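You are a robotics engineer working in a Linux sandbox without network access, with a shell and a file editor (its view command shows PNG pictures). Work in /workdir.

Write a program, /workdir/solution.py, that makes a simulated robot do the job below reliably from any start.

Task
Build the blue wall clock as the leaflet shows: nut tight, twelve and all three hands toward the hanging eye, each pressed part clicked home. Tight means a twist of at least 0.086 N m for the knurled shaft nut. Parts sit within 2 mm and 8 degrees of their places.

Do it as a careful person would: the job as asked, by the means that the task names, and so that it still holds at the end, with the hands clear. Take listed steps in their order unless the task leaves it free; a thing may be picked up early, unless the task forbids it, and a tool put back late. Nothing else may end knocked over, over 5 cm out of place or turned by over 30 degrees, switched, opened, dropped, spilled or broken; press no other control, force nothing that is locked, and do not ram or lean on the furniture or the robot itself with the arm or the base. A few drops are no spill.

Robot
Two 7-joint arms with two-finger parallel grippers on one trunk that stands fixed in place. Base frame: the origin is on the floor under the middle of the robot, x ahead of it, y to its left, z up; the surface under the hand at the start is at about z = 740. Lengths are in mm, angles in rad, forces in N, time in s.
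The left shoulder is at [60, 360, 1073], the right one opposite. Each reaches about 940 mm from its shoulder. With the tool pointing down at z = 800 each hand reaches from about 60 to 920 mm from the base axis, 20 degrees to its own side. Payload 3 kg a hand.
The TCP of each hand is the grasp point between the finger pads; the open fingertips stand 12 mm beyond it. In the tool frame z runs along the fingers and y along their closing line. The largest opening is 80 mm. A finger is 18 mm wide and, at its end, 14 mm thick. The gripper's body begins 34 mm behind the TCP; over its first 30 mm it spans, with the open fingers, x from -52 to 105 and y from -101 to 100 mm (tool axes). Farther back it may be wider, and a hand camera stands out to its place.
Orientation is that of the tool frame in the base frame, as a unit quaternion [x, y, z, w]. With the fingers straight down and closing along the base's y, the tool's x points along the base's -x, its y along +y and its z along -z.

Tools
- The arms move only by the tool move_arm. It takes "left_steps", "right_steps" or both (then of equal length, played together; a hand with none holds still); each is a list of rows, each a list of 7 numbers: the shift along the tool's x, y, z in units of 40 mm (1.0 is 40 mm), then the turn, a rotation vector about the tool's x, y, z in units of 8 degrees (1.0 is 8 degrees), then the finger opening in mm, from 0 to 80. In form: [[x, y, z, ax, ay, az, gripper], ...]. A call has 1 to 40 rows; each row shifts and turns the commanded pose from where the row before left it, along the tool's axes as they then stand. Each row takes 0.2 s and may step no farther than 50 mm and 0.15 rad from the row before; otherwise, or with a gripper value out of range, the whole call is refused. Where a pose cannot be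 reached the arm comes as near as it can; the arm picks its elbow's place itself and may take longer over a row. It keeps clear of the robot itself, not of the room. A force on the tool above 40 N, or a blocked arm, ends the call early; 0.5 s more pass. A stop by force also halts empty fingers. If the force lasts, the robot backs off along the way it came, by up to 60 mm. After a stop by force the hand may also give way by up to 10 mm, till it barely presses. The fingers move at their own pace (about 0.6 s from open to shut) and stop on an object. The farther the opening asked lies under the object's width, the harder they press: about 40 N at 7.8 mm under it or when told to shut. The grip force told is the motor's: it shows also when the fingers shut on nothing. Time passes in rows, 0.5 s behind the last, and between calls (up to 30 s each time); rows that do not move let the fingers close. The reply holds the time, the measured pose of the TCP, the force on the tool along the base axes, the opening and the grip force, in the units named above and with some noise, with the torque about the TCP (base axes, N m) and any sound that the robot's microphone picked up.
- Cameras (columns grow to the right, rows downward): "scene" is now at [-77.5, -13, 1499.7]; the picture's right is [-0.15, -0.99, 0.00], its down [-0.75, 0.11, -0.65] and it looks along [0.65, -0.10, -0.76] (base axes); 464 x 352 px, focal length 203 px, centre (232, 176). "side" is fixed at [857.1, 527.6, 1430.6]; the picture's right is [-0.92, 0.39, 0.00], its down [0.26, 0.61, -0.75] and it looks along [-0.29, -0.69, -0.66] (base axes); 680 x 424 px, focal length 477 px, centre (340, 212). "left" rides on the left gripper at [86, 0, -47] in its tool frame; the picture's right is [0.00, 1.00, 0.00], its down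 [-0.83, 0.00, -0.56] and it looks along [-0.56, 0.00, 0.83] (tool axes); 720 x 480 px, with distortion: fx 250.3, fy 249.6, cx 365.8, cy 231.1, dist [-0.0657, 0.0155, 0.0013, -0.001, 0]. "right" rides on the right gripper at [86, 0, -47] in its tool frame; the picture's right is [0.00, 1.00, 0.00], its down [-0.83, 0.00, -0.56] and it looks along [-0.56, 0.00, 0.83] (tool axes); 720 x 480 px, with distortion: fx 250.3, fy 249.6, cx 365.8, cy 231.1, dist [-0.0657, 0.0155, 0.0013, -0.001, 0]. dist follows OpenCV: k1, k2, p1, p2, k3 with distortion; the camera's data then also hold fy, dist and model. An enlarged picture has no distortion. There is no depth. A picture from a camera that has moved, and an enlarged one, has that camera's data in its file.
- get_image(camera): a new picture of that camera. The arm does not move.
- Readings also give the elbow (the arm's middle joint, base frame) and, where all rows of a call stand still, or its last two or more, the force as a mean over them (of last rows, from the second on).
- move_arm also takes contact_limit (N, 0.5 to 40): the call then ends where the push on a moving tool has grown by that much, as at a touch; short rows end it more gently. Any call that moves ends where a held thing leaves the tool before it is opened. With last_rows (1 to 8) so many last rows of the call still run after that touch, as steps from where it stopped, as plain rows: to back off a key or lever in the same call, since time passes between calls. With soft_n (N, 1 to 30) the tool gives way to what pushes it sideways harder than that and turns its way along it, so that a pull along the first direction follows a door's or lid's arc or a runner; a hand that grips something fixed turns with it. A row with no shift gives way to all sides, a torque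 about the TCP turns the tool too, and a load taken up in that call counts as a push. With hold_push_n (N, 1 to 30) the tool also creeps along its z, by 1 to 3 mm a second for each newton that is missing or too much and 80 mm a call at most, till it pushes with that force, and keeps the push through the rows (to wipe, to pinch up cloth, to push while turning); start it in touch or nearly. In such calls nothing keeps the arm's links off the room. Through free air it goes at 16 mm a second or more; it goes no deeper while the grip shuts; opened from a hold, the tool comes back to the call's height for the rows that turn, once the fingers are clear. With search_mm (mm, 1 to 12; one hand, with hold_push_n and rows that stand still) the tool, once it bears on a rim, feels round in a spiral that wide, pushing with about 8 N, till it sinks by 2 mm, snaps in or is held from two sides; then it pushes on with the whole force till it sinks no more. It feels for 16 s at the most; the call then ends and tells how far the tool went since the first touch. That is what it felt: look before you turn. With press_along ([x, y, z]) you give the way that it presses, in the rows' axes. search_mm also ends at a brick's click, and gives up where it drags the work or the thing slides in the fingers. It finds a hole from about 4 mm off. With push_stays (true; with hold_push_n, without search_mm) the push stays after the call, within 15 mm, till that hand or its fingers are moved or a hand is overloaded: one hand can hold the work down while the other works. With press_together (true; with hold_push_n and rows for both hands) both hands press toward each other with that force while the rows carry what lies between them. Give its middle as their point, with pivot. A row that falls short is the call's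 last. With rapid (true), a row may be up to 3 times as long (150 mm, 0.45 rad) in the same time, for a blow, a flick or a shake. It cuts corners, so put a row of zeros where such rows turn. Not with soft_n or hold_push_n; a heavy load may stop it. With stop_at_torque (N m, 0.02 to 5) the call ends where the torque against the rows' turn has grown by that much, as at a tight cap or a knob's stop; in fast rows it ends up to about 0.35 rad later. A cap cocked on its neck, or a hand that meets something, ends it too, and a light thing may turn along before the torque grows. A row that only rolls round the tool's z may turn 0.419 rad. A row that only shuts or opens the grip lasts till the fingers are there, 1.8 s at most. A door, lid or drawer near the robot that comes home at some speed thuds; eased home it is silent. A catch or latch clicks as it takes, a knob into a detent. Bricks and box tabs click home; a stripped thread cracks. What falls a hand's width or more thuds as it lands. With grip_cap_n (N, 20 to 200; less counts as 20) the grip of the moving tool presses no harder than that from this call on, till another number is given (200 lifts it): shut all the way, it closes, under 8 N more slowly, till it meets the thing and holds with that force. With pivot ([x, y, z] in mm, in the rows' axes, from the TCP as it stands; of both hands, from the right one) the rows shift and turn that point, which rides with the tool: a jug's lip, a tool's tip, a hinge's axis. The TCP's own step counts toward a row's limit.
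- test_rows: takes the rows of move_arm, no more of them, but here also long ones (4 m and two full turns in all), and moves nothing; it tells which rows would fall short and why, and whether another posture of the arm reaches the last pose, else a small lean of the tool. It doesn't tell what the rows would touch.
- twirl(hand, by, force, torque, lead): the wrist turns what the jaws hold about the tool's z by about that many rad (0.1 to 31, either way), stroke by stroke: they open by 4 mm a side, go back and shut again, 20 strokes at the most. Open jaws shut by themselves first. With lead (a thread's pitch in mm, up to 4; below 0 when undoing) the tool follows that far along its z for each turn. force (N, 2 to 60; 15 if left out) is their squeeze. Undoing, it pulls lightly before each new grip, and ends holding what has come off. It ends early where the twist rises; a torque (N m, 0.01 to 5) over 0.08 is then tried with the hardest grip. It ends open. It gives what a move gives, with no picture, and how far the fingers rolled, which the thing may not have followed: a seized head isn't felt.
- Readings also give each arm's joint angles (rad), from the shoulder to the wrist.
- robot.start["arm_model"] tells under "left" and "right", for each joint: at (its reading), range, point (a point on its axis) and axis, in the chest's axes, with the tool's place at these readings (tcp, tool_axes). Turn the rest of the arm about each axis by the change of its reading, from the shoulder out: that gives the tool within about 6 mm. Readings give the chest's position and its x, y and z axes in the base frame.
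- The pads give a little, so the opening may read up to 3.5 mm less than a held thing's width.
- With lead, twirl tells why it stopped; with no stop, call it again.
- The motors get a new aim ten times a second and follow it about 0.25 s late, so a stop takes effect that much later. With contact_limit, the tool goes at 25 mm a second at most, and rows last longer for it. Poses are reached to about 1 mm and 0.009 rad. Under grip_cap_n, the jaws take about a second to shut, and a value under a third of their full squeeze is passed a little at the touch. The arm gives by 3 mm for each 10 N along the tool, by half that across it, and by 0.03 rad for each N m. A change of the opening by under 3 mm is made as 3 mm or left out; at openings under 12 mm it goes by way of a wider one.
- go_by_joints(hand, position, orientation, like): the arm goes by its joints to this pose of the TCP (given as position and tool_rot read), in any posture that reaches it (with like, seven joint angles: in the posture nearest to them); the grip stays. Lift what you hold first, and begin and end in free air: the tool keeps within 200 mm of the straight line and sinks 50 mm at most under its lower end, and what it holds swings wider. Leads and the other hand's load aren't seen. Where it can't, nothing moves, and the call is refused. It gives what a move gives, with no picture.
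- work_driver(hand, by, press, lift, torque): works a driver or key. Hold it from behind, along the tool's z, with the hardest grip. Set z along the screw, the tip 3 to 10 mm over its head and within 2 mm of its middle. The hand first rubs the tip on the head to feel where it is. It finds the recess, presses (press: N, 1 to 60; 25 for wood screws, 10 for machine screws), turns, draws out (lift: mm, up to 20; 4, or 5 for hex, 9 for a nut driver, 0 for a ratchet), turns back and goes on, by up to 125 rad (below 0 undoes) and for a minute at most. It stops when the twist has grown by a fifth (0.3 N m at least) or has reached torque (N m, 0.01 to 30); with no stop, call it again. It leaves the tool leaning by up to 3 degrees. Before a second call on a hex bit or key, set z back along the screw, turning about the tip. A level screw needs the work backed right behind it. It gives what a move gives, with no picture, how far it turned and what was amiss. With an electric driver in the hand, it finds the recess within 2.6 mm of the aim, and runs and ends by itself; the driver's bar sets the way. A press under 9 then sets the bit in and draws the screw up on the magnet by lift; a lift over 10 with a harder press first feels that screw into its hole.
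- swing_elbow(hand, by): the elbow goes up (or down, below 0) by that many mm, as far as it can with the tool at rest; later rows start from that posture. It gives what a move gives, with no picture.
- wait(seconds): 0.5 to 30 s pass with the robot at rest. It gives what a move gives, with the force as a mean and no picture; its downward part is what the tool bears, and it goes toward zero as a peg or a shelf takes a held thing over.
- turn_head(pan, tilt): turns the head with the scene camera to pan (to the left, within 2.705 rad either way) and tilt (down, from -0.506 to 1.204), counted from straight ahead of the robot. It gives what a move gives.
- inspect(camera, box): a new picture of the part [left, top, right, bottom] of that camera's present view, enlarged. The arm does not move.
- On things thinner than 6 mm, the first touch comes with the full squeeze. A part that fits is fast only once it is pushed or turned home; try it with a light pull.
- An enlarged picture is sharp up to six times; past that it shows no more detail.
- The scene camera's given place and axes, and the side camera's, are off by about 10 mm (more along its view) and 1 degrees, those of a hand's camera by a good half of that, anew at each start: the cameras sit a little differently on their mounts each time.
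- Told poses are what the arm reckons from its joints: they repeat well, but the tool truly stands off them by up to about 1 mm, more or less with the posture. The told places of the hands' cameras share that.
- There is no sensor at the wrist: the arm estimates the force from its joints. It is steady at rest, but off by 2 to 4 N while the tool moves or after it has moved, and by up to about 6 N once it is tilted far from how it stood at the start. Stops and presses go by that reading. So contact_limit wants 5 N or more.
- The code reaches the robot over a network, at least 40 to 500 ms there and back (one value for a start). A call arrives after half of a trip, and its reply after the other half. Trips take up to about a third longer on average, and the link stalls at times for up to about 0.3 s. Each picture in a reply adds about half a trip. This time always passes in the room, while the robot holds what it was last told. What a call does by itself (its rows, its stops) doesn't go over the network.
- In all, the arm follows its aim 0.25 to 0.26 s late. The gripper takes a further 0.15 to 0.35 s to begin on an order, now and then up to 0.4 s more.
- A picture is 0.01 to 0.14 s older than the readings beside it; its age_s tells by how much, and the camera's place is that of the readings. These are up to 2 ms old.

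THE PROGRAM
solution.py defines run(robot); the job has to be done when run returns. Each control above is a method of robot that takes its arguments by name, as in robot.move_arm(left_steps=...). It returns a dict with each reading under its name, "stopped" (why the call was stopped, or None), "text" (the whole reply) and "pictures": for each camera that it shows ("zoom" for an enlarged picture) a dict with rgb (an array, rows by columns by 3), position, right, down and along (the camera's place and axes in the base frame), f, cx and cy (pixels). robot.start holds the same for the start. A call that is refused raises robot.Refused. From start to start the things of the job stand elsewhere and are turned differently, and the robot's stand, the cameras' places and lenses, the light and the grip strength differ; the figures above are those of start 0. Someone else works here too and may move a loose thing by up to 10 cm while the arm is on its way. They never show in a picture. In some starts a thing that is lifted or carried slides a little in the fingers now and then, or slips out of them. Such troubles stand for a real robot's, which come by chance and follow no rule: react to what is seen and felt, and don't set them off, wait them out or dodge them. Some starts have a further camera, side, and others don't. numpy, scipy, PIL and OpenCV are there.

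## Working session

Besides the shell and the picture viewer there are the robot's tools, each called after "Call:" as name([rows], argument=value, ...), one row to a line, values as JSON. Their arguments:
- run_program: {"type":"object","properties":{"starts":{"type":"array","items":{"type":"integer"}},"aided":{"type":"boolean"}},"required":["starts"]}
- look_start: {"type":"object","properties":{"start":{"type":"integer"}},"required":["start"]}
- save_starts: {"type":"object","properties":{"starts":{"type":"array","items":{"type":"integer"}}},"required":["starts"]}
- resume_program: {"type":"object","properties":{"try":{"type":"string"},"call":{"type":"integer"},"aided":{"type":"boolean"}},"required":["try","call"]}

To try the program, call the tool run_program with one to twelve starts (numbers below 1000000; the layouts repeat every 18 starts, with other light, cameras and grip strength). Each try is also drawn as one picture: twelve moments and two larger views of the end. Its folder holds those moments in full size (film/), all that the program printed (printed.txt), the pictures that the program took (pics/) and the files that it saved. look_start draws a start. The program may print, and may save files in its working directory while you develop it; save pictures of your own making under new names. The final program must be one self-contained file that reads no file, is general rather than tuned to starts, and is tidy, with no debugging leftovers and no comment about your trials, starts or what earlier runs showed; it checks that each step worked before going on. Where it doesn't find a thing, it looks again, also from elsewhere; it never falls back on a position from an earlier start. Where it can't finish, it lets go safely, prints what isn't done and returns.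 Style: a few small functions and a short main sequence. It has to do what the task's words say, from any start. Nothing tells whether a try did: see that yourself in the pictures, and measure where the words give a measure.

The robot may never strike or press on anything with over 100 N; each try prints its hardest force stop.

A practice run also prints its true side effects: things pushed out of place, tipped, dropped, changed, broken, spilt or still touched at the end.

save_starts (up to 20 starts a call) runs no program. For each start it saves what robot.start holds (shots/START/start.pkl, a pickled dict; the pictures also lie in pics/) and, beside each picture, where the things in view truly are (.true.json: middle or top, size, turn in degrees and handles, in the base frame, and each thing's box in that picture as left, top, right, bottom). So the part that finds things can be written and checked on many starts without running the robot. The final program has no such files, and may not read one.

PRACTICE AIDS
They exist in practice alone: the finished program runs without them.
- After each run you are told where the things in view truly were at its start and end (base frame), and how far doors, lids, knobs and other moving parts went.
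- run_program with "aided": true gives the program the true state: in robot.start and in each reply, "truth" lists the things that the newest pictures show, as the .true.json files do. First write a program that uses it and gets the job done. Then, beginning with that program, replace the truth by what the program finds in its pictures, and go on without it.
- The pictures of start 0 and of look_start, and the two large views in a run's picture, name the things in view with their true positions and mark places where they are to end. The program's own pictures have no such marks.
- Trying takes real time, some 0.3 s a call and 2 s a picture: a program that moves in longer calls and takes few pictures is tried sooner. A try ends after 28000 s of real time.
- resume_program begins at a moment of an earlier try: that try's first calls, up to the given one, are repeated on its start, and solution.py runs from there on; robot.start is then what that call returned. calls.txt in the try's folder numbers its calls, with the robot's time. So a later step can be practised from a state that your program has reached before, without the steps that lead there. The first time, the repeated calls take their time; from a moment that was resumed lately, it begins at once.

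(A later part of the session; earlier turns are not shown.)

```bash
cd /workdir && cat src/b_vision.py src/b_where.py src/e_bench.py
```

```text
# ---------------------------------------------------------------- edge models and their fit
# A model is an array with a row for each point of an edge: place, tangent, and the colour that
# the left of the tangent has more of than the right (ANY: unknown).

ANY = (0.0, 0.0, 0.0)
LIGHT = (0.58, 0.58, 0.58)
DARK = (-0.58, -0.58, -0.58)
PALE = (0.2, 0.5, 0.85)
RED = (0.75, -0.45, -0.45)
GREEN = (-0.7, 0.7, 0.0)
GOLD = (0.7, 0.45, -0.55)


def line(a, b, colour=ANY, gap=1.0):
    a, b = np.array(a, float), np.array(b, float)
    n = max(2, round(norm(b - a) / gap))
    places = a + np.outer(np.linspace(0.12, 0.88, n), b - a)
    return np.c_[places, np.tile([*(b - a) / norm(b - a), *colour], (n, 1))]


def outline(corners, z, colour=ANY, gap=1.0):
    """A level polygon, its corners counter-clockwise; the colour is that of its inside."""
    pairs = zip(corners, [*corners[1:], corners[0]])
    return np.vstack([line((*a, z), (*b, z), colour, gap) for a, b in pairs])


def circle(radius, z, colour=ANY, n=40, at=(0, 0), middle=0.0, span=360.0):
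    """A level circle, or an arc about the direction middle; the colour is that of its inside."""
    a = np.radians(middle + span * ((np.arange(n) + 0.5) / n - 0.5))
    c, s = np.cos(a), np.sin(a)
    return np.c_[at[0] + radius * c, at[1] + radius * s, np.full(n, z), -s, c, np.zeros(n),
                 np.tile(colour, (n, 1))]


def bearing(eye, at=(0, 0)):
    return math.degrees(math.atan2(eye[1] - at[1], eye[0] - at[0]))


def disc(radius, bottom, top, eye, colour, n=16):
    """The outline of an upright cylinder as seen from the eye."""
    return np.vstack([circle(radius, top, colour, n, middle=bearing(eye) + 180, span=165),
                      circle(radius, bottom, colour, n, middle=bearing(eye), span=165)])


def mirrored(edges):
    """The edges and their image across the y axis."""
    return np.vstack([edges, edges * [-1, 1, 1, 1, -1, -1, 1, 1, 1]])


def placed(m, edges):
    return np.c_[carry(m, edges[:, :3]), edges[:, 3:6] @ m[:3, :3].T, edges[:, 6:]]


class View:
    """A picture without distortion, taken from the hand at a pose of the tool."""

    def __init__(self, picture, tool, mount, opening=None):
        self.rgb = cv2.GaussianBlur(picture['rgb'].astype(np.float32), (0, 0), 0.7)
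        self.f = picture['f']
        self.centre = np.array([picture['cx'], picture['cy']]) - 0.5
        self.camera = tool @ mount
        self.eye = self.camera[:3, 3]
        self.tool, self.opening = tool, opening

    def pixels(self, points):
        q = (np.asarray(points, float) - self.eye) @ self.camera[:3, :3]
        return self.centre + self.f * q[..., :2] / np.maximum(q[..., 2:], 1.0)

    def scale(self, point):
        """Pixels to the mm at a point."""
        return self.f / max(20.0, (point - self.eye) @ self.camera[:3, 2])

    def shows(self, uv, margin=3):
        size = np.array(self.rgb.shape[1::-1])
        return ((uv > margin) & (uv < size - 1 - margin)).all(-1)

    def clear(self, points):
        """Which of the points the fingers do not hide."""
        if self.opening is None:
            return np.ones(len(points), bool)
        eye, points = carry(inv(self.tool), self.eye), carry(inv(self.tool), points)
        hidden = np.zeros(len(points), bool)
        for x in (9, 3, -3, -9):
            share = (x - eye[0]) / np.minimum(points[:, 0] - eye[0], -1e-3)
            _, y, z = (eye + share[:, None] * (points - eye)).T
            beside = np.abs(y) - self.opening / 2
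            hidden |= (share < 1.01) & (z < 12.5) & (beside > -0.4) & (beside < 15.5 + (-6 - z).clip(0) * 0.8)
        return ~hidden

    def sample(self, uv, image=None):
        flat = uv.reshape(len(uv), -1, 2).astype(np.float32)
        image = self.rgb if image is None else image
        values = cv2.remap(image, flat, None, cv2.INTER_LINEAR, borderMode=cv2.BORDER_REPLICATE)
        return values.reshape(*uv.shape[:-1], -1)

    def edges(self, model, m):
        """The edges of a model at a pose that the picture can show."""
        edges = placed(m, model(carry(inv(m), self.eye)))
        seen = self.clear(edges[:, :3]) & self.shows(self.pixels(edges[:, :3]))
        return edges[seen] if seen.mean() > 0.2 else edges

    def project(self, edges):
        """Pixels of the edge points, and the unit normals to the left of their tangents."""
        uv = self.pixels(edges[..., :3])
        along = self.pixels(edges[..., :3] + 0.05 * edges[..., 3:6]) - uv
        along /= norm(along, axis=-1, keepdims=True) + 1e-9
        return uv, along[..., ::-1] * [1, -1]

    def edge_offsets(self, edges, reach):
        """For each edge point: pixels to the picture's edge along its normal, and its strength."""
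        uv, normal = self.project(edges)
        steps = np.arange(-math.ceil(reach) - 2, math.ceil(reach) + 3)
        across = uv[:, None] + steps[:, None] * normal[:, None]
        along = normal[:, None, ::-1] * [1, -1]
        profile = sum(self.sample(across + k * along) for k in (-2, 0, 2)) / 3
        rise = contrast(profile[:, 2:] - profile[:, :-2], edges[:, None, 6:])
        before, peak, after = rise[:, :-2], rise[:, 1:-1], rise[:, 2:]
        merit = np.sqrt(peak.clip(0)) * np.exp(-0.7 * (steps[2:-2] / reach) ** 2)
        pick = np.arange(len(uv)), (merit * (peak >= before) * (peak >= after)).argmax(1)
        before, peak, after = before[pick], peak[pick], after[pick]
        fraction = 0.5 * (after - before) / np.maximum(2 * peak - before - after, 1e-3)
        strength = ((peak - 3) / 7).clip(0, 1) * (peak >= before) * (peak >= after) * self.shows(uv)
        return steps[2:-2][pick[1]] + fraction.clip(-1, 1), strength, uv, normal

    def scan(self, model, poses, step):
        """How well a model's edges lie on the picture's at each of many poses, a step apart."""
        blur = max(1.0, 0.45 * step * self.scale(poses[len(poses) // 2][:3, 3]))
        soft = cv2.GaussianBlur(self.rgb, (0, 0), blur) * blur * 2.5
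        dv, du = np.gradient(soft, axis=(0, 1))
        scores = []
        for _, group in itertools.groupby(poses, key=lambda m: m[:3, :3].round(3).tobytes()):
            group = np.array(list(group))
            middle = group[len(group) // 2]
            edges = self.edges(model, middle)
            edges = edges[::1 + len(edges) // 160]
            normal = self.project(edges)[1]
            uv = self.pixels(edges[:, :3] + (group[:, None, :3, 3] - middle[:3, 3]))
            rise = contrast(self.sample(uv, du) * normal[:, :1] + self.sample(uv, dv) * normal[:, 1:], edges[:, 6:])
            scores.append((rise / (np.abs(rise) + 25) * self.shows(uv)).mean(1))
        return np.concatenate(scores)


def contrast(change, colour):
    return np.where(colour.any(-1), (change * colour).sum(-1), 0.8 * norm(change, axis=-1))


def fit(sights, start, slack, reach=2.0):
    """Moves a pose till the models lie on the edges of their views; sights are (view, model).

    A model is a function of the camera's place in the part's frame. slack is how far the pose
    may be expected to move: x, y, z, and the turns about these. Returns the pose and the share
    of the edge points that the pictures bear out.
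    """
    m, moved = start.copy(), np.zeros(6)
    prior = np.diag(1 / (np.r_[slack[:3], np.radians(slack[3:])] + 1e-5) ** 2)
    for shrink in (1, 1, 0.6, 0.6, 0.35, 0.35, 0.2, 0, 0, 0):
        rows, errors, weights, agree = [], [], [], []
        for view, model in sights:
            edges = view.edges(model, m)
            scale = view.scale(edges[:, :3].mean(0))
            width = max(3.0, reach * shrink * scale)
            offset, strength, uv, normal = view.edge_offsets(edges, width)
            slope = np.stack([((view.pixels(edges[:, :3] + d) - uv) * normal).sum(1) * 100
                              for d in np.eye(3) / 100], 1)
            rows.append(np.c_[slope, np.cross(edges[:, :3] - m[:3, 3], slope)])
            errors.append(offset)
            weights.append(strength / (1 + (offset / (0.33 * width)) ** 2) ** 2 / (0.33 * width) ** 2)
            agree.append((strength > 0.3) & (np.abs(offset) < max(1.3, 0.12 * scale)))
        rows, errors, weights = np.vstack(rows), np.concatenate(errors), np.concatenate(weights)
        step = np.linalg.solve(rows.T * weights @ rows + prior, rows.T * weights @ errors - prior @ moved)
        moved += step
        m[:3, 3] += step[:3]
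        m[:3, :3] = Rotation.from_rotvec(step[3:]).as_matrix() @ m[:3, :3]
    return m, np.concatenate(agree).mean()


def meet(eyes, points):
    """Where the lines of sight from some eyes through some points meet."""
    across = [np.eye(3) - np.outer(ray, ray) / (ray @ ray) for ray in np.subtract(points, eyes)]
    return np.linalg.solve(sum(across), sum(a @ eye for a, eye in zip(across, eyes)))


def locate(sights, guess, within, slack, turns=(np.eye(4),), step=1.0):
    """Searches so many mm along x, y and z around a guess, with these turns, and fits the best."""
    shifts = np.array(list(itertools.product(*(around(limit, step) for limit in within))))
    poses = np.repeat([guess @ turn for turn in turns], len(shifts), 0)
    poses[:, :3, 3] += np.tile(shifts, (len(turns), 1))
    tried = []
    for m in poses[np.argsort(-sum(view.scan(model, poses, step) for view, model in sights))[:200]]:
        if all(norm(m[:3, 3] - t[:3, 3]) > 2.1 * step or norm(m[:3, :3] - t[:3, :3]) > 0.3 for t in tried):
            tried.append(m)
    return max((fit(sights, m, slack, 1.5 * step) for m in tried[:4]), key=lambda found: found[1])


# ---------------------------------------------------------------- colour patches and their search
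# A tint is log(red / green), log(blue / green) and the log of the brightness over the mat's.

BROWN = [(0.4, -0.28, -0.4), (0.39, -0.32, -0.05)]
BLUE = [(-0.24, 0.61, -0.07)]
BLACK = [(0.05, -0.06, -0.65), (0.05, -0.06, -0.35)]
LEAF = [(-0.5, -0.4, 0.1)]
SCARLET = [(1.2, -0.18, 0.05), (0.9, -0.22, 0.05), (0.6, -0.15, 0.4)]
WHITE = [(0.05, -0.09, 0.95)]
BRASS = [(0.24, -0.8, 0.55), (0.05, -0.65, 0.9), (0.25, -1.1, 0.4)]

Patch = collections.namedtuple('Patch', 'tints radius hole start end', defaults=(0, (0, 0), None))


def patch_weights(patch, points):
    """A patch is what lies within its radius of a point or line; it counts against its surroundings."""
    way = np.subtract(patch.end or patch.start, patch.start)
    share = ((points - patch.start) @ way / max(way @ way, 1e-9)).clip(0, 1)
    distance = norm(points - patch.start - share[..., None] * way, axis=-1)
    inside = (distance >= patch.hole) & (distance <= patch.radius)
    around = (distance > patch.radius + 2) & (distance < patch.radius * 1.2 + 7) | (distance < patch.hole - 2)
    return inside / inside.sum() - around / around.sum()


def likely_poses(view, part, centre, radius):
    """Where a part's patches match the picture, within a radius of a centre and at its height: (score, pose)."""
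    pitch = 1.0 if radius < 200 else 1.5
    grid = lambda half: np.dstack(np.meshgrid(*[around(half, pitch)] * 2))
    floor, window = grid(radius) + centre[:2], grid(part.size + 15)
    uv = view.pixels(np.dstack([floor, np.full(floor.shape[:2], centre[2] + part.top)]))
    logs, shown = np.log(view.sample(uv) + 6), view.shows(uv)
    grey = shown & (np.ptp(logs, axis=-1) < 0.2) & (floor[..., 0] > centre[0])
    usual = np.percentile(logs[grey], 40) if grey.any() else logs.mean()
    tints = np.dstack([logs[..., 0] - logs[..., 1], logs[..., 2] - logs[..., 1], logs.mean(-1) - usual])
    alike = lambda tint: np.exp(-(((tints - tint) / (0.2, 0.25, 0.45)) ** 2).sum(-1)) * shown
    turns = np.arange(0, 360, 10 if len(part.patches) > 1 else 360)
    scores = 1.0
    for patch in part.patches:
        likeness = np.max([alike(tint) for tint in patch.tints], 0).astype(np.float32)
        kernels = [patch_weights(patch, window @ pose(yaw=turn)[:2, :2]) for turn in turns]
        matches = np.array([cv2.filter2D(likeness, -1, kernel) for kernel in kernels])
        scores = scores * (matches.clip(0) + 0.03) ** (1 / len(part.patches))
    best = scores.max(0)
    peaks = np.argwhere((best == ndimage.maximum_filter(best, 21)) & (best > 0.13))
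    return [(best[i, j], pose(*floor[i, j], centre[2], turns[scores[:, i, j].argmax()])) for i, j in peaks]


# ---------------------------------------------------------------- looking

SURE = 0.45
SURVEY = 'case', 'dial', 'battery', 'rubber', 'brass', 'nut', 'movement', 'long', 'sweep', 'short', 'stud', 'bezel'
LOOKOUTS = (0, 0), (-130, 0), (0, 220), (0, -220), (100, 0)


def see(arm, part, guess, within, turn=5.0, variants=(pose(),), depth=0.0, side=2.0):
    """Looks for a part so many mm and degrees around a guess: its pose, how sure that is, and the sight."""
    sight = arm.view(arm.look(carry(guess, part.outline), within + 5)), part.edges
    step = 2.0 if part.size > 25 and within > 4 else 1.0
    yaws = around(min(turn, part.period / 2), math.degrees(2 * step / part.size))
    turns = [variant @ pose(yaw=yaw) for variant in variants for yaw in yaws]
    m, agree = locate([sight], guess, (within, within, depth), part.slack(side), turns, step)
    return unrolled(m) if part.rolls else m, agree, sight


def spot(arm, part, guess, within, turn=5.0):
    """Looks for a loose part, whose height may be in doubt."""
    eye = (arm.tool @ arm.mount)[:3, 3]
    pitch = (eye[2] - guess[2, 3]) * (2.0 if part.size > 25 else 1.0) / part.size
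    return see(arm, part, guess, within, turn, part.variants(guess, eye, part.doubt, pitch))


def see_in_hand(arm, part):
    """Finds anew how a part lies in the fingers."""
    view = View(arm.look(carry(arm.tool @ arm.grasp, part.outline), 8), np.eye(4), arm.mount, arm.width)
    small = part.size < 20
    slack = 0.1 if small else 1.5, 2, 1.5, part.size / 25, part.size / 25, 2 if part.period else 0
    grasp, agree = fit([(view, part.edges)], arm.grasp, slack, 1.5)
    if agree < SURE + 0.2:
        hinge = pose(*arm.grasp[:3, 3] * small)
        swings = [inv(arm.grasp) @ hinge @ pose(pitch=angle) @ inv(hinge) @ arm.grasp for angle in around(15, 3)]
        slid, better = locate([(view, part.edges)], arm.grasp, (0 if small else 4, 1, 5), slack, swings)
        if better > max(SURE, agree) + 0.15:
            grasp, agree = slid, better
    if agree > SURE - 0.1:
        arm.grasp = grasp


def overlook(arm, part, m, yaw):
    """Brings the camera over a part at a pose, the tool at this yaw."""
    points = carry(m, part.outline)
    centre = (points.min(0) + points.max(0)) / 2
    radius = norm(points - centre, axis=1).max()
    arm.travel(arm.near(raised(tool_down(centre, yaw), 55 + 0.75 * radius) @ pose(x=0.3 * radius - 62)))


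def seek(arm, part, near, free=lambda point: True):
    """Looks for a part from one lookout after another, first near a point; free tells where it can be."""
    for offset in LOOKOUTS:
        centre = near + (*offset, 0)
        arm.travel(arm.near(tool_down((*centre[:2], TABLE + 270), 0) @ pose(pitch=15), 640))
        for radius in (130, 330):
            part.view = arm.view(arm.look([centre], radius))
            found = [(score / (1 + (norm(m[:3, 3] - near) / 400) ** 2), m)
                     for score, m in likely_poses(part.view, part, centre, radius) if free(m[:2, 3])]
            for _, guess in sorted(found, key=lambda pair: -pair[0])[:3]:
                m, agree, _ = spot(arm, part, guess, 14 if part.size > 60 else 6, 12 if len(part.patches) > 1 else 180)
                if agree > SURE + 0.15 and free(m[:2, 3]):
                    return m
    raise Stuck(f'the {part.name} is not to be seen')


def clutter(part, tool, grip):
    """How mottled the picture is where the fingers come down and close."""
    ways = np.outer((-1, 1), np.arange(grip.width / 2 + 3, grip.opening / 2 + 16, 2)).flat
    points = carry(tool, list(itertools.product(around(10, 2), ways, [grip.pose[2, 3]])))
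    logs = np.log(part.view.sample(part.view.pixels(points)[None])[0] + 6)
    return (logs - 0.7 * logs[:, 1:2]).std(0).sum()


# ---------------------------------------------------------------- the bench

Plan = collections.namedtuple('Plan', 'cost arm grip first last')


def cost_of(plan):
    return plan.cost


def best_plan(takings, part, frame):
    """The easiest way to take a part to its seat in a clock at this pose."""
    def onward(plan):
        effort = lambda m: plan.arm.effort(m @ plan.grip.pose)
        last = min(part.ways_in(frame), key=effort)
        return plan._replace(cost=plan.cost + effort(last), last=last)

    return min(map(onward, takings), key=cost_of)


class Bench:
    """The arms, the parts, and the clock as far as it is built."""

    def __init__(self, robot):
        self.arms = [Arm(robot, 'left'), Arm(robot, 'right')]
        self.parts = kit()
        self.case, self.movement, _, _, self.dial = self.parts[:5]
        self.case.inside = True
        self.built = [self.case]
        self.above = None       # the working arm's last sight of the clock from above

    def use(self, arm):
        """One arm works at a time; the other waits aside."""
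        if arm is not self.arm:
            self.arm.park()
            self.above = None
        self.arm = arm
        return arm

    def loose(self):
        return [part for part in self.parts if not part.inside]

    def others(self, part):
        for other in self.built[1:]:
            other.pose = self.seat(other)
        return [other for other in self.parts if other is not part]

    def mark(self):
        """The part that the clock is found by."""
        return self.dial if self.dial.inside else self.movement if self.movement.home else self.case

    def seat(self, part):
        return self.case.pose @ part.seat

    def survey(self):
        for arm in self.arms[::-1]:
            if not any(arm.calibrate() for _ in range(3)):
                raise Stuck(f'the {arm.side} camera does not show its fingers')
        self.arms[1].park()
        near, known = (620, 60), []
        for part in sorted(self.parts, key=lambda part: SURVEY.index(part.name.split()[0])):
            free = lambda point: all(other.distance(point) > 6 for other in known)
            part.pose = part.source = seek(self.arm, part, np.r_[near, TABLE + part.rest], free)
            part.stand = pose(*part.pose[:2, 3], TABLE + 19) if part.rest > 15 else None
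            near = part.pose[:2, 3]
            known.append(part)

    def find_again(self, part):
        """Seeks a part that has been moved or has fallen, be it into the clock."""
        alike = [other for other in self.others(part) if other.size < 60 and other is not self.movement
                 and (not other.inside or other.edges is part.edges or other.tight)]
        taken = [carry(self.case.pose, (0, EYE, 0))[:2], *(other.pose[:2, 3] for other in alike)]
        part.doubt = 22
        part.pose = seek(self.arm, part, np.r_[part.pose[:2, 3], TABLE + 20],
                         lambda point: norm(np.subtract(taken, point), axis=1).min() > 6)

    def see_clock(self, within, turn=5.0, turned=0.0, earlier=None):
        """Finds the clock anew from where the camera is, with the help of an earlier sight; returns its own."""
        mark = self.mark()
        m, agree, sight = see(self.arm, mark, self.seat(mark) @ pose(yaw=turned), within, turn)
        if agree > SURE - 0.1:
            self.case.pose = (fit([earlier, sight], m, mark.slack(), 1)[0] if earlier else m) @ inv(mark.seat)
            return sight

    def find_clock(self, yaw):
        """Looks down on the clock, the tool at this yaw to it, and seeks it if it has been moved."""
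        mark = self.mark()
        for _ in range(3):
            overlook(self.arm, mark, self.seat(mark), yaw_of(self.case.pose) + yaw)
            self.above = self.see_clock(8)
            if self.above:
                return
            self.case.pose = seek(self.arm, mark, self.seat(mark)[:3, 3]) @ inv(mark.seat)
        raise Stuck('the clock is not to be seen')

    def obstacles(self, part):
        """Points on the other parts and on the posts that parts stand on."""
        shaft = line((0, 0, 17), (0, 0, 38))[:, :3]
        points = [carry(other.pose, other.outline) for other in self.others(part)]
        points += [carry(other.stand, circle(6, 0, n=8)[:, :3]) for other in self.parts if other.stand is not None]
        return np.vstack([*points, carry(self.movement.pose, shaft[:0] if part is self.movement else shaft)])

    def takings(self, part, tried=()):
        """For each arm and grip, the easiest way to take a part; tried are the tool's poses that failed."""
        obstacles = self.obstacles(part)

        def taking(arm, grip, first):
            tool = part.grip_at(first, grip)
            x, y, z = carry(inv(tool), obstacles).T
            hit = (abs(x) < 10.5) & (abs(y) > grip.width / 2) & (abs(y) < grip.opening / 2 + 16) & (z < TIP - 1.5)
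            cost = arm.effort(tool) + grip.opening + 8 * (arm is not self.arm) + 300 * hit.any()
            cost += sum(150 * (norm((tool - m)[:2, 3]) < 6) * (tool[:3, 1] @ m[:3, 1]) ** 8 for m in tried)
            if part.doubt:
                cost += 250 * clutter(part, tool, grip) + 200 * abs(tool[:3, 1] @ first[:3, 2])
            return Plan(cost, arm, grip, first, None)

        return [min((taking(arm, grip, part.pose @ twin) for twin in part.twins), key=cost_of)
                for arm, grip in itertools.product(self.arms, part.grips)]

    def has_room(self, frame):
        """Whether the clock could stand at this pose, clear of loose parts and of the boards and stands."""
        points = carry(frame, self.case.outline)[:, :2]
        things = [(part.pose, part.margin) for part in self.loose()]
        things += [(part.source, part.margin) for part in self.built[1:] if part.rest > 12]
        return all(norm(points - m[:2, 3], axis=1).min() > margin + 8 for m, margin in things)
```

```bash
cd /workdir && cat src/c_models.py src/z_debug.py; cat y3.py; cat y4.py; cat lg.sh at.sh mx.sh mk.sh
```

```text
# ---------------------------------------------------------------- the things' shapes

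EYE = 85.5


def fingers(opening):
    """The edges of both fingers, in the tool's frame."""
    one = placed(pose(y=opening / 2), np.vstack([
        line((8.95, 9.43, -6), (8.75, 9.5, 9.6), DARK), line((9.2, 14.18, -6), (8.7, 14.3, 9.6), LIGHT, 2),
        line((6.9, 9, 10.83), (5.85, 0.5, 11.38), DARK), line((-8.7, 8.03, -6.37), (9, 8.03, -6.37), DARK, 1.2),
        line((-8.7, 0, -5.86), (-8.7, 8, -6.06), DARK), line((8.3, 23.58, -18), (9.8, 15.18, -6), DARK, 2)]))
    return lambda eye: np.vstack([one, one * [1, -1, 1, -1, 1, -1, 1, 1, 1]])


def block(left, right, front, back, bottom, top, eye, colour, gap):
    """The outline of an upright box: the foot of each side that faces the eye, else its top."""
    corners = [(left, front), (right, front), (right, back), (left, back), (left, front)]
    faces = eye[1] < front, eye[0] > right, eye[1] > back, eye[0] < left
    return np.vstack([line((*a, bottom if seen else top), (*b, bottom if seen else top), colour, gap)
                      for a, b, seen in zip(corners, corners[1:], faces)])


def behind_wall(edges, eye, radius, top):
    """Leaves out the edges that a round wall hides."""
    share = ((top - edges[:, 2:3]) / (eye[2] - edges[:, 2:3])).clip(0, 1)
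    return edges[norm(edges[:, :2] + share * (eye[:2] - edges[:, :2]), axis=1) < radius - 0.5]


def case_outside(eye):
    return np.vstack([circle(67.9, 23, ANY, 30, middle=bearing(eye) + 180, span=200),
                      circle(10.9, 21.5, GOLD, 20, (0, EYE), 90, 240)])


def case_edges(eye):
    ribs = [(-31.6, -28.6, -27, 27), (28.6, 31.6, -27, 27), (-27, 27, -31.6, -28.6), (-27, -9, 28.6, 31.6),
            (9, 27, 28.6, 31.6)]
    inside = np.vstack([mirrored(circle(2.13, 22, DARK, 8, (38.1, 38.15))),
                        *(block(*rib, 5.7, 11.9, eye, LIGHT, 5) for rib in ribs)])
    return np.vstack([case_outside(eye), circle(62.2, 23, DARK, 40), behind_wall(inside, eye, 62.2, 23)])


def movement_edges(eye):
    arm = [(3.98, 0.91), (0.91, 0.91), (0.91, 3.98)]
    plus = [(20.83 + x * c - y * s, -3.81 + x * s + y * c) for c, s in ((1, 0), (0, 1), (-1, 0), (0, -1))
            for x, y in arm]
    return np.vstack([
        outline(plus, 17.5, LIGHT), outline([(-24.48, -4.49), (-18.61, -4.49), (-18.61, -1.69), (-24.48, -1.69)], 17.5, LIGHT, 0.7),
        line((-7, 16.68, 17.5), (-1, 16.68, 17.5), LIGHT), line((1, 16.68, 17.5), (7, 16.68, 17.5), LIGHT),
        line((-2.46, 20, 17.5), (-2.46, 26, 17.5), LIGHT), line((-4.44, 24, 17.5), (-4.44, 20, 17.5), LIGHT),
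        circle(4, 17.5, GOLD, 10, middle=bearing(eye), span=160),
        outline([(-27.8, -10.85), (27.8, -10.85), (27.8, 27.8), (-27.8, 27.8)], 17.5, ANY, 6)])


def battery_edges(eye):
    """Its x axis runs toward the yellow plus end."""
    near = math.atan2(eye[2], eye[1])
    half = math.acos(min(1.0, 7.1 / math.hypot(eye[1], eye[2])))
    side = lambda x, a: (x, 7.1 * math.cos(near + a), 7.1 * math.sin(near + a))
    ring = lambda x, colour, seen=True: placed(pose(x, yaw=90, roll=90), circle(
        6.95, 0, colour, 16, middle=math.degrees(near) + (0 if seen else 180), span=120))
    sleeves = (-24, 8.9, GREEN), (8.9, 23, GOLD)
    flanks = [line(side(b, -half), side(a, -half), colour, 2) for a, b, colour in sleeves]
    flanks += [line(side(a, half), side(b, half), colour, 2) for a, b, colour in sleeves]
    return np.vstack([*flanks, ring(8.9, (0.9, 0.4, -0.1)), ring(-25, ANY, eye[0] > -25), ring(23.8, ANY, eye[0] < 23.8)])


def rubber_edges(eye):
    return np.vstack([disc(10.9, 0, 1.7, eye, RED), circle(4.55, 1.7, tuple(-np.array(RED)), 10, middle=bearing(eye), span=140)])


def brass_edges(eye):
    return np.vstack([disc(9.85, 0, 1.2, eye, ANY), circle(4.6, 1.2, ANY, 10, middle=bearing(eye), span=140)])


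def nut_edges(eye):
    return np.vstack([circle(8.6, 5.5, ANY, 16, middle=bearing(eye) + 180, span=150), circle(4.3, 5.5, ANY, 20)])


def dial_edges(eye):
    """Its origin lies in the face."""
    tick = outline([(-1.08, 49.33), (1.08, 49.33), (1.08, 57.13), (-1.08, 57.13)], 0, LIGHT, 2)
    ring = np.vstack([circle(5.15, 0, LIGHT, 8, (0, 51.08), -90, 220), circle(1.8, 0, DARK, 6, (0, 51.08))])
    marks = [placed(pose(yaw=30 * hour), tick if hour % 3 else ring) for hour in range(12)]
    for x, y in ((18.7, 32), (-2.8, 37), (-21.5, 32.3), (-15.7, 32.3), (-35, 18.7)):
        marks += [line((x + 0.8, y - 2.5, 0), (x + 0.8, y + 2.5, 0), LIGHT, 1.2),
                  line((x - 0.8, y + 1.5, 0), (x - 0.8, y - 2.5, 0), LIGHT, 1.2)]
    return np.vstack([behind_wall(np.vstack(marks), eye, 63.7, 20.25), circle(62.1, 20.25, DARK, 24),
                      circle(63.7, 20.25, ANY, 12, middle=bearing(eye) + 180, span=160)])


def stud_edges(eye):
    """Its origin lies in its top."""
    near = bearing(eye)
    steep = eye[2] > 1.3 * norm(eye[:2])
    return np.vstack([circle(4.32, 0, ANY, 24), circle(5.53, -5.7, ANY, 12, middle=near, span=150),
                      circle(5.53, -1.25, ANY, 24 if steep else 12, middle=near, span=360 if steep else 170)])


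def hand_edges(radius, height, bore, blade, colour):
    """A hand with its hub's foot at the origin; blade is the right half of its outline."""
    half = np.vstack([line((*a, 0.8), (*b, 0.8), colour, 3) for a, b in zip(blade, blade[1:])])
    hole = circle(bore, height, ANY, 12 if bore else 0)
    return lambda eye: np.vstack([disc(radius, 0, height, eye, colour), hole, mirrored(half)])


short_edges = hand_edges(6.05, 2.75, 2.8, [(2.82, 9), (4.08, 25.1), (0, 35.1)], PALE)
long_edges = hand_edges(5.34, 2.8, 1.92, [(2.08, 9), (3.14, 37.5), (0, 52.6)], PALE)
sweep_edges = hand_edges(4.35, 3.5, 0, [(0.74, 9), (1.14, 38.2), (0, 56.8)], RED)


def bezel_edges(eye):
    lugs = np.vstack([block(a, b, -3.5, 3.5, 1.5, 13.8, eye, GOLD, 2) for a, b in ((-82.7, -68), (68, 82.7))])
    return np.vstack([circle(67.6, 12.5, GOLD, 48), circle(59.46, 13, tuple(-np.array(GOLD)), 48),
                      lugs[np.abs(lugs[:, 0]) > 69]])


# ---- development only
import pickle, time, traceback, sys
_LOG = open('log.txt', 'w'); _N = [0]; _SEEN = []
def say(*a):
    print(*[np.round(x, 2) if isinstance(x, (np.ndarray, float)) else x for x in a], file=_LOG, flush=True)
_print = print
def print(*a, **k):
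    _print(*a, **k)
    if 'file' not in k: say('!!', *a)
def ps(m):
    r = Rotation.from_matrix(m[:3, :3]).as_euler('ZYX', degrees=True)
    if abs(r[2]) > 90: r = Rotation.from_matrix((m @ pose(pitch=180))[:3, :3]).as_euler('ZYX', degrees=True)
    return '[%.2f %.2f %.2f | %.1f %.1f %.1f]' % (*m[:3, 3], *r)
class Spy:
    def __init__(self, robot): self._r = robot; self.start = robot.start; self.Refused = robot.Refused; self.truth = {}
    def __getattr__(self, name):
        def call(**kw):
            rep = getattr(self._r, name)(**kw); _N[0] += 1; self.last = rep; self.kw = kw
            if name == 'inspect':
                self.zoom = _N[0]
                h = re.findall('heard.*', rep['text'])
                if h: say('  inspect', h)
            return rep
        return call
_read = Arm.read
def _r(self, reply):
    _read(self, reply)
    if reply is not self.robot.start:
        extra = [l for l in reply['text'].split('\n') if l and not re.match(r'(time|left_|right_|chest|head |left joints|right joints|truth|stops so far)', l)]
        opts = ' '.join(f'{k[:7]}={v}' for k, v in self.robot.kw.items() if not k.endswith('steps'))
        say(f"  #{_N[0]} t{reply['time']:.1f} {self.side[0]}", ps(self.tool), 'w%.1f/%.0f' % (self.width, self.opening), 'g%.0f' % reply[self.side + '_gripper_force'], 'F', *self.force.round(1), 'Mz', reply[self.side + '_moment'][2], opts, '|', ' | '.join(extra)[:300])
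    return reply
Arm.read = _r
_vinit = View.__init__
def _vi(self, picture, tool, mount, opening=None):
    _vinit(self, picture, tool, mount, opening); self.meta = dict(call=_N[0], tool=tool.copy(), mount=mount, opening=opening, f=picture['f'], cx=picture['cx'], cy=picture['cy']); _LAST[0] = self
_LAST = [None]
View.__init__ = _vi
def _note(kind, name, view, m, agree, **kw):
    _SEEN.append(dict(view.meta, kind=kind, name=name, m=m, agree=agree, **kw)); pickle.dump(_SEEN, open('seen.pkl', 'wb'))
_see = see
def see(arm, part, guess, within, *a, **k):
    t0 = time.time(); m, agree, sight = _see(arm, part, guess, within, *a, **k)
    who = sys._getframe(1).f_code.co_name
    if who == 'spot': who = sys._getframe(2).f_code.co_name
    say(f'see#{_N[0]} {who} {part.name}', ps(m), 'q%.2f' % agree, 'moved', ps(inv(guess) @ m), '%.1fs' % (time.time() - t0))
    _note(who, part.name, sight[0], m, agree, guess=guess); return m, agree, sight
_sih = see_in_hand
def see_in_hand(arm, part):
    g0 = arm.grasp; _sih(arm, part); v = _LAST[0]
    q = fit([(v, part.edges)], arm.grasp, (.01,) * 3 + (0,) * 3, .1)[1]
    say(f'hand#{_N[0]} {part.name}', ps(pose(pitch=180) @ arm.grasp), 'q%.2f' % q, 'was', ps(pose(pitch=180) @ g0), 'free', fit([(v, part.edges)], arm.grasp, (3, 3, 3, 0, 0, 0), 1)[0][:3, 3]); _note('hand', part.name, v, arm.grasp, q, guess=g0)
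_lp = likely_poses
def likely_poses(view, part, centre, radius):
    out = _lp(view, part, centre, radius); _note('wide', part.name, view, np.eye(4), 0, centre=centre, radius=radius)
    say(f'likely#{_N[0]} {part.name} r{radius}', [(round(float(s), 2), int(m[0, 3]), int(m[1, 3])) for s, m in sorted(out, key=lambda p: -p[0])[:6]]); return out
_cal = Arm.calibrate
def _c(self):
    ok = _cal(self); say('cal', self.side, ok, ps(inv(CAMERA) @ self.mount)); return ok
Arm.calibrate = _c
_B = [None]
def _state(bench):
    return dict(call=_N[0], arm=bench.arm.side, built=[p.name for p in bench.built], parts={p.name: (p.pose, p.source, p.home, p.inside, p.doubt, p.stand, p.sounds) for p in bench.parts},
                arms={a.side: dict(mount=a.mount, opening=a.opening, lens={k: v for k, v in a.lens.items() if k != 'rgb'}, grasp=a.grasp, held_width=a.held_width) for a in bench.arms})
_STATES = {}
def _wrap(name):
    f = globals()[name]
    def g(bench, *a, **k):
        _B[0] = bench; tag = f"{name} {getattr(a[0], 'name', '')}"
        say(f'==== #{_N[0]}', tag, 'clock', ps(bench.case.pose))
        _STATES[_N[0], tag] = _state(bench); pickle.dump(_STATES, open('states.pkl', 'wb'))
        out = f(bench, *a, **k)
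        if name == 'recover' and 'truth' in bench.arm.robot.last: say('   truth', [(t['name'], t['centre'], t['yaw'], t['tilt']) for t in bench.arm.robot.last['truth'] if t['name'].split()[-1] == a[0].name.split()[0 if 'stud' in a[0].name else -1] or a[0].name in t['name']])
        if name == 'fasten': say('   sounds', a[0].name, a[0].sounds)
        if name == 'check': say('   check z %.2f' % out)
        if name == 'grab': say('   grabbed', ps(a[0].pose), 'cost %.0f' % a[1].cost, a[1].arm.side)
        return out
    globals()[name] = g
for _n in 'build_in grab draw_nearer insert push_home screw_down fasten check recover'.split(): _wrap(_n)
def _off(name):
    f = getattr(Arm, name)
    def g(self, *a, **k):
        out = f(self, *a, **k); b = _B[0]
        if b and len(b.built) < 15 and (name != 'stay' or 'search_mm' in k):
            p = b.parts[len(b.built)]
            if self.grasp is not None:
                d = inv(b.seat(p)) @ self.tool @ self.grasp
                if norm(d[:3, 3]) < 40: say(f'   off after {name}', ps(d))
            elif name != 'settle':
                d = inv(b.seat(p)) @ self.tool @ pose(z=TIP)
                if norm(d[:3, 3]) < 40: say(f'   tips after {name}', ps(d))
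        return out
    setattr(Arm, name, g)
for _n in 'settle lower stay press'.split(): _off(_n)
def restore(robot, run_dir, call):
    S = [s for (c, tag), s in pickle.load(open(f'/workdir/runs/{run_dir}/states.pkl', 'rb')).items() if c == call][0]
    _N[0] = call; rep = robot.wait(seconds=.5)
    robot.start = dict(rep, pictures={k: a['lens'] for k, a in S['arms'].items()})
    bench = Bench(robot)
    for a in bench.arms:
        a.__dict__.update(S['arms'][a.side])
        if a.side == S['arm']: bench.arm = a
    for p in bench.parts: p.pose, p.source, p.home, p.inside, p.doubt, p.stand, p.sounds = S['parts'][p.name]
    for p in bench.parts: p.view = View(dict(rgb=np.zeros((9, 9, 3)), f=1, cx=1, cy=1), np.eye(4), np.eye(4))
    bench.built = [p for p in bench.parts if p.name in S['built']]; _B[0] = bench
    return bench
_run = run
def run(robot):
    try: main(Spy(robot))
    except BaseException: say(traceback.format_exc()); raise
main = _run

def which(robot):
    for k in range(18):
        s = pickle.load(open(f'/workdir/shots/{k}/start.pkl', 'rb'))
        if np.allclose(s['left_position'], robot.start['left_position'], atol=.3) and np.allclose(s['right_position'], robot.start['right_position'], atol=.3): return k

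_fa = fasten
_pulled = []
def fasten(bench, part):
    _fa(bench, part)
    say('SOUNDS', part.name, part.sounds)
    if part.name.startswith('stud') and part.sounds[-1:] == ['pop'] and not _pulled:
        _pulled.append(1); arm = bench.arm
        goal = min((bench.seat(part) @ g.pose for g in part.grips), key=arm.effort)
        arm.opening = 22.0
        bench.find_clock(yaw_of(goal) - yaw_of(bench.case.pose))
        goal = min((bench.seat(part) @ g.pose for g in part.grips), key=arm.effort)
        arm.travel(raised(goal, 20), 0); arm.settle(raised(goal, 10)); arm.lower(10); arm.grip(0); arm.stay(.6)
        for k in range(2):
            m, q, s = see(arm, bench.dial, bench.seat(bench.dial), 3)
            m, q = fit([s], m, (3, 3, 5, 5, 5, 2), 3); say('PULL', k, ps(m), q, arm.sounds)
            if k == 0: arm.lift(7, step=1)
        arm.lower(8, 1); arm.release()
        push_home(bench, part)

TRUE = {'case':'wooden clock case','movement':'quartz clock movement','battery':'clock battery','rubber':'rubber shaft washer','dial':'blue dial pan','brass':'brass shaft washer','nut':'knurled shaft nut','stud':'hour stud','short':'short clock hand','long':'long clock hand','sweep':'sweep hand','bezel':'glazed clock bezel'}
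DATA = []
def truths(arm, part, near):
    T = [t for t in arm.robot.last.get('truth', []) if t['name'] == TRUE[part.name.split()[0]]]
    return T
def snap(arm, part, tag, points, margin):
    v = arm.view(arm.look(points, margin)); _note(tag, part.name, v, np.eye(4), 0); return v
def drops(robot, k):
    rng = np.random.default_rng(k)
    bench = Bench(robot); bench.survey()
    P = {p.name: p for p in bench.parts}; seen_studs = []
    order = ['brass washer', 'rubber washer', 'nut', 'stud at 12', 'stud at 3', 'short hand', 'stud at 6', 'long hand', 'stud at 9', 'sweep hand', 'bezel']
    for name in order:
        part = P[name]
        try:
            plan = bench.plan(part, bench.case.pose); grab(bench, part, plan); arm = plan.arm
            part.source = part.pose
            arm.lift(9, step=3)
            f = max(0, rng.uniform(-.4, .8))
            if f: arm.lift(35)
            way = np.r_[(bench.case.pose[:2, 3] - arm.tool[:2, 3]) * f, 0]
            n = max(1, int(np.ceil(norm(way) / 40))); step = way / n + [0, 0, (25 if not f else 25 / n)]
            row = [*(step @ arm.tool[:3, :3] / 40), 0, 0, 0]; w = arm.width + 6
            arm.grasp = None
            rows = [row + [0]] * (n - 1) + [row + [w]] + [[v / 2 for v in row] + [w]] * 2 + [[0] * 6 + [w]] * 2
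            arm.opening = w
            arm.read(robot.move_arm(**{arm.side + '_steps': [[float(v) for v in r] for r in rows]}))
            near = arm.tool[:3, 3] * [1, 1, 0] + [0, 0, 750]
            arm.travel(arm.near(tool_down((*near[:2], TABLE + 270), 0) @ pose(pitch=15), 640))
            snap(arm, part, 'd_wide', [near], 130); c130 = _N[0]
            snap(arm, part, 'd_wider', [near], 330)
            robot.get_image(camera=arm.side); _N[0] += 0
            T = truths(arm, part, near)
            if 'stud' in name:
                T = [t for t in T if all(norm(np.array(t['centre'][:2]) - p[:2]) > 8 for p in seen_studs + [o.pose[:3, 3] for o in bench.parts if 'stud' in o.name and o is not part and not o.inside])]
            say('DROP', name, 'f %.2f' % f, 'from', near[:2], [{a: b for a, b in t.items() if a not in ('box', 'name', 'size')} for t in T])
            part.inside = True
            if not T: continue
            t = T[0]; c = np.array(t['centre'], float); rec = dict(name=name, truth=t, near=near, calls=[c130, c130 + 1])
            if 'stud' in name: seen_studs.append(c)
            snap(arm, part, 'd_zoom', [c], part.size + 12); rec['calls'].append(_N[0])
            if arm.span(pose(*c)) < 780 and c[2] > 735:
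                for yaw in (0, 70):
                    arm.travel(arm.near(raised(tool_down(c, yaw + bearing(c, arm.shoulder)), 62 + .4 * part.size) @ pose(x=-60)))
                    snap(arm, part, 'd_over', [c], part.size + 10); rec['calls'].append(_N[0])
            DATA.append(rec); pickle.dump(DATA, open('drops.pkl', 'wb'))
            if name in ('brass washer', 'rubber washer', 'nut', 'long hand', 'sweep hand', 'short hand') and t['tilt'] < 6:
                dy = {'long hand': -23.5, 'sweep hand': -19, 'short hand': -15}.get(name, 0)
                part.pose = pose(*c[:2], t['foot_top_z'][0], t['yaw']) @ pose(y=dy); part.inside = False; part.doubt = 0
                for attempt in range(3):
                    try:
                        plan = bench.plan(part, bench.case.pose); arm = bench.use(plan.arm)
                        arm.opening = float(plan.grip.opening); part.pose = sight_up(arm, part, plan)
                        goal = part.pose @ plan.grip.pose
                        arm.settle(raised(goal, 13)); arm.lower(arm.tool[2, 3] - goal[2, 3] + 2, 1.5, 6)
                        arm.stay(.6, hold_push_n=(5, 10, 16)[attempt])
                        arm.grip(0, grip_cap_n=part.squeeze); arm.stay(.6); w0 = arm.width
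                        g = inv(arm.tool) @ part.pose
                        arm.ease(); arm.lift(9, step=3); arm.lift(30)
                        say('PINCH', name, attempt, 'width', w0, arm.width, 'tips over foot %.2f' % (g[2, 3] - 12))
                        if arm.width > .6 * plan.grip.width:
                            arm.grasp, arm.held_width = g, arm.width; see_in_hand(arm, part)
                            arm.travel(raised(part.source @ inv(arm.grasp), 15)); see_in_hand(arm, part)
                            put_back(arm, part); break
                        arm.grip(30)
                    except Trouble as e:
                        say('pinch trouble', e); arm.grasp = None; arm.release()
                part.inside = True
        except (Trouble, Stuck) as e:
            say('drop trouble', name, e); bench.arm.grasp = None; bench.arm.release()
    withdraw(bench)

def main(robot):
    k = which(robot); say('START', k)
    drops(robot, k) if k in (1, 3, 7, 8, 9) else _run(robot)


def which(robot):
    for k in range(18):
        s = pickle.load(open(f'/workdir/shots/{k}/start.pkl', 'rb'))
        if np.allclose(s['left_position'], robot.start['left_position'], atol=.3) and np.allclose(s['right_position'], robot.start['right_position'], atol=.3): return k

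def free_spot(bench, robot, taken=()):
    boards = [t for t in robot.start['truth'] if t['name'] == 'washer board']
    def room(p):
        r = min(norm(p - o.pose[:2, 3]) - max(o.margin, o.size + 5) for o in bench.parts)
        for t in boards:
            q = np.abs(carry(inv(pose(*t['centre'], t['yaw'])), (*p, 0))[:2]) - np.array(t['size'][:2]) / 2
            r = min(r, norm(q.clip(0)))
        return min([r] + [norm(p - q) - 20 for q in taken])
    return max((np.array(p, float) for p in itertools.product(range(520, 740, 10), range(-60, 330, 10))), key=room)

def pinches(robot, k):
    bench = Bench(robot); bench.survey(); P = {p.name: p for p in bench.parts}; taken = []
    variants = [(5, 0, 20), (12, 0, 20), (5, 0, 200), (0, 0, 20), (5, 10, 20), (5, 22, 20), (20, 0, 20), (5, 10, 200), (5, 0, 20), (12, 22, 200)]
    for name in ('brass washer', 'rubber washer')[::1 if k == 3 else -1]:
        part = P[name]; spot_ = free_spot(bench, robot, taken); taken.append(spot_); say('SPOT', spot_)
        plan = [p for p in bench.takings(part) if p.arm.side == 'left'][0]; grab(bench, part, plan); arm = plan.arm
        arm.lift(9, step=3)
        def down():
            arm.travel(raised(holding(arm, part, pose(*spot_, TABLE)), 14), TABLE + 66); arm.lower(15); arm.release()
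            part.pose = pose(*spot_, TABLE + .5)
        down()
        for push, tilt, cap in variants:
            try:
                plan = [p for p in bench.takings(part) if p.arm is arm][0]
                arm.opening = 30.0; part.pose = sight_up(arm, part, plan)
                goal = tool_down(part.pose[:3, 3], yaw_of(part.pose)) @ pose(pitch=tilt) @ pose(5.5 * np.sign(tilt), 0, -TIP)
                arm.move(raised(goal, 10)); arm.settle(raised(goal, 8)); arm.lower(11, 1.5, 6)
                if push: arm.stay(1, hold_push_n=push)
                else: arm.ease()
                z0 = arm.tool[2, 3]
                arm.grip(0, grip_cap_n=cap); arm.stay(.6); w0 = arm.width; z1 = arm.tool[2, 3]
                g = inv(arm.tool) @ part.pose
                arm.ease(); arm.lift(9, step=3); w1 = arm.width; arm.lift(20); w2 = arm.width
                here = arm.tool; arm.move(pose(-30, 0, 30) @ here, here, pose(0, 30, 20) @ here, here); arm.stay(1)
                say('PINCH', name, (push, tilt, cap), 'width', w0, w1, w2, arm.width, 'z', z0, z1, 'grasp', g[:3, 3])
                if arm.width > 10:
                    arm.grasp, arm.held_width = g, arm.width; see_in_hand(arm, part); down()
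                else:
                    arm.grip(30)
            except Trouble as e:
                say('pinch trouble', e); arm.grasp = None; arm.release()
                try: bench.find_again(part); part.doubt = 0
                except Stuck: break
        part.inside = True
    withdraw(bench)

def main(robot):
    k = which(robot); say('START', k)
    pinches(robot, k) if k in (3, 7) else _run(robot)
#!/bin/bash
# lg.sh RUN FROMCALL TOCALL
awk -v a=$2 -v b=${3:-99999} '{ if (match($0,/#[0-9]+/)) n=substr($0,RSTART+1,RLENGTH-1)+0; if (n>=a && n<=b) print }' runs/${1/_/_start}/log.txt | sed -E 's/ Mz [-0-9.]*//; s/stopped in row ([0-9]+) \((left|right) hand\): the force on the tool changed by as much as was asked; the commanded pose is now the measured one/TOUCH/; s/; the commanded pose is now the measured one//; s/ moved \[/ d[/; s/ [0-9.]+s$//; s/ +\| *$//; s/([0-9]\.[0-9])0 /\1 /g; s/ t[0-9.]+ / /; s/ -?0\.[0-4] -?0\.[0-4]\]/]/g' | cut -c1-${W:-200}
#!/bin/bash
# at.sh RUN PATTERN FROM TO [nth]: log around a pattern's call number
n=$(awk -v p="$2" -v k=${5:-1} '{ if (match($0,/#[0-9]+/)) n=substr($0,RSTART+1,RLENGTH-1)+0; if (index($0,p) && ++c==k) {print n; exit} }' runs/${1/_/_start}/log.txt)
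./lg.sh $1 $((n+$3)) $((n+$4)) | sed -E 's/ free \[.*//; s/stopped in row ([0-9]+) \((left|right) hand\): the force on the tool changed.*/TOUCH/; s/ clock \[.*//'
#!/bin/bash
cd /workdir; cat src/[a-f]_*.py src/z_debug.py "$@" > solution.py; python3 -m py_compile solution.py
#!/bin/bash
cat "$@" > /workdir/solution.py
```

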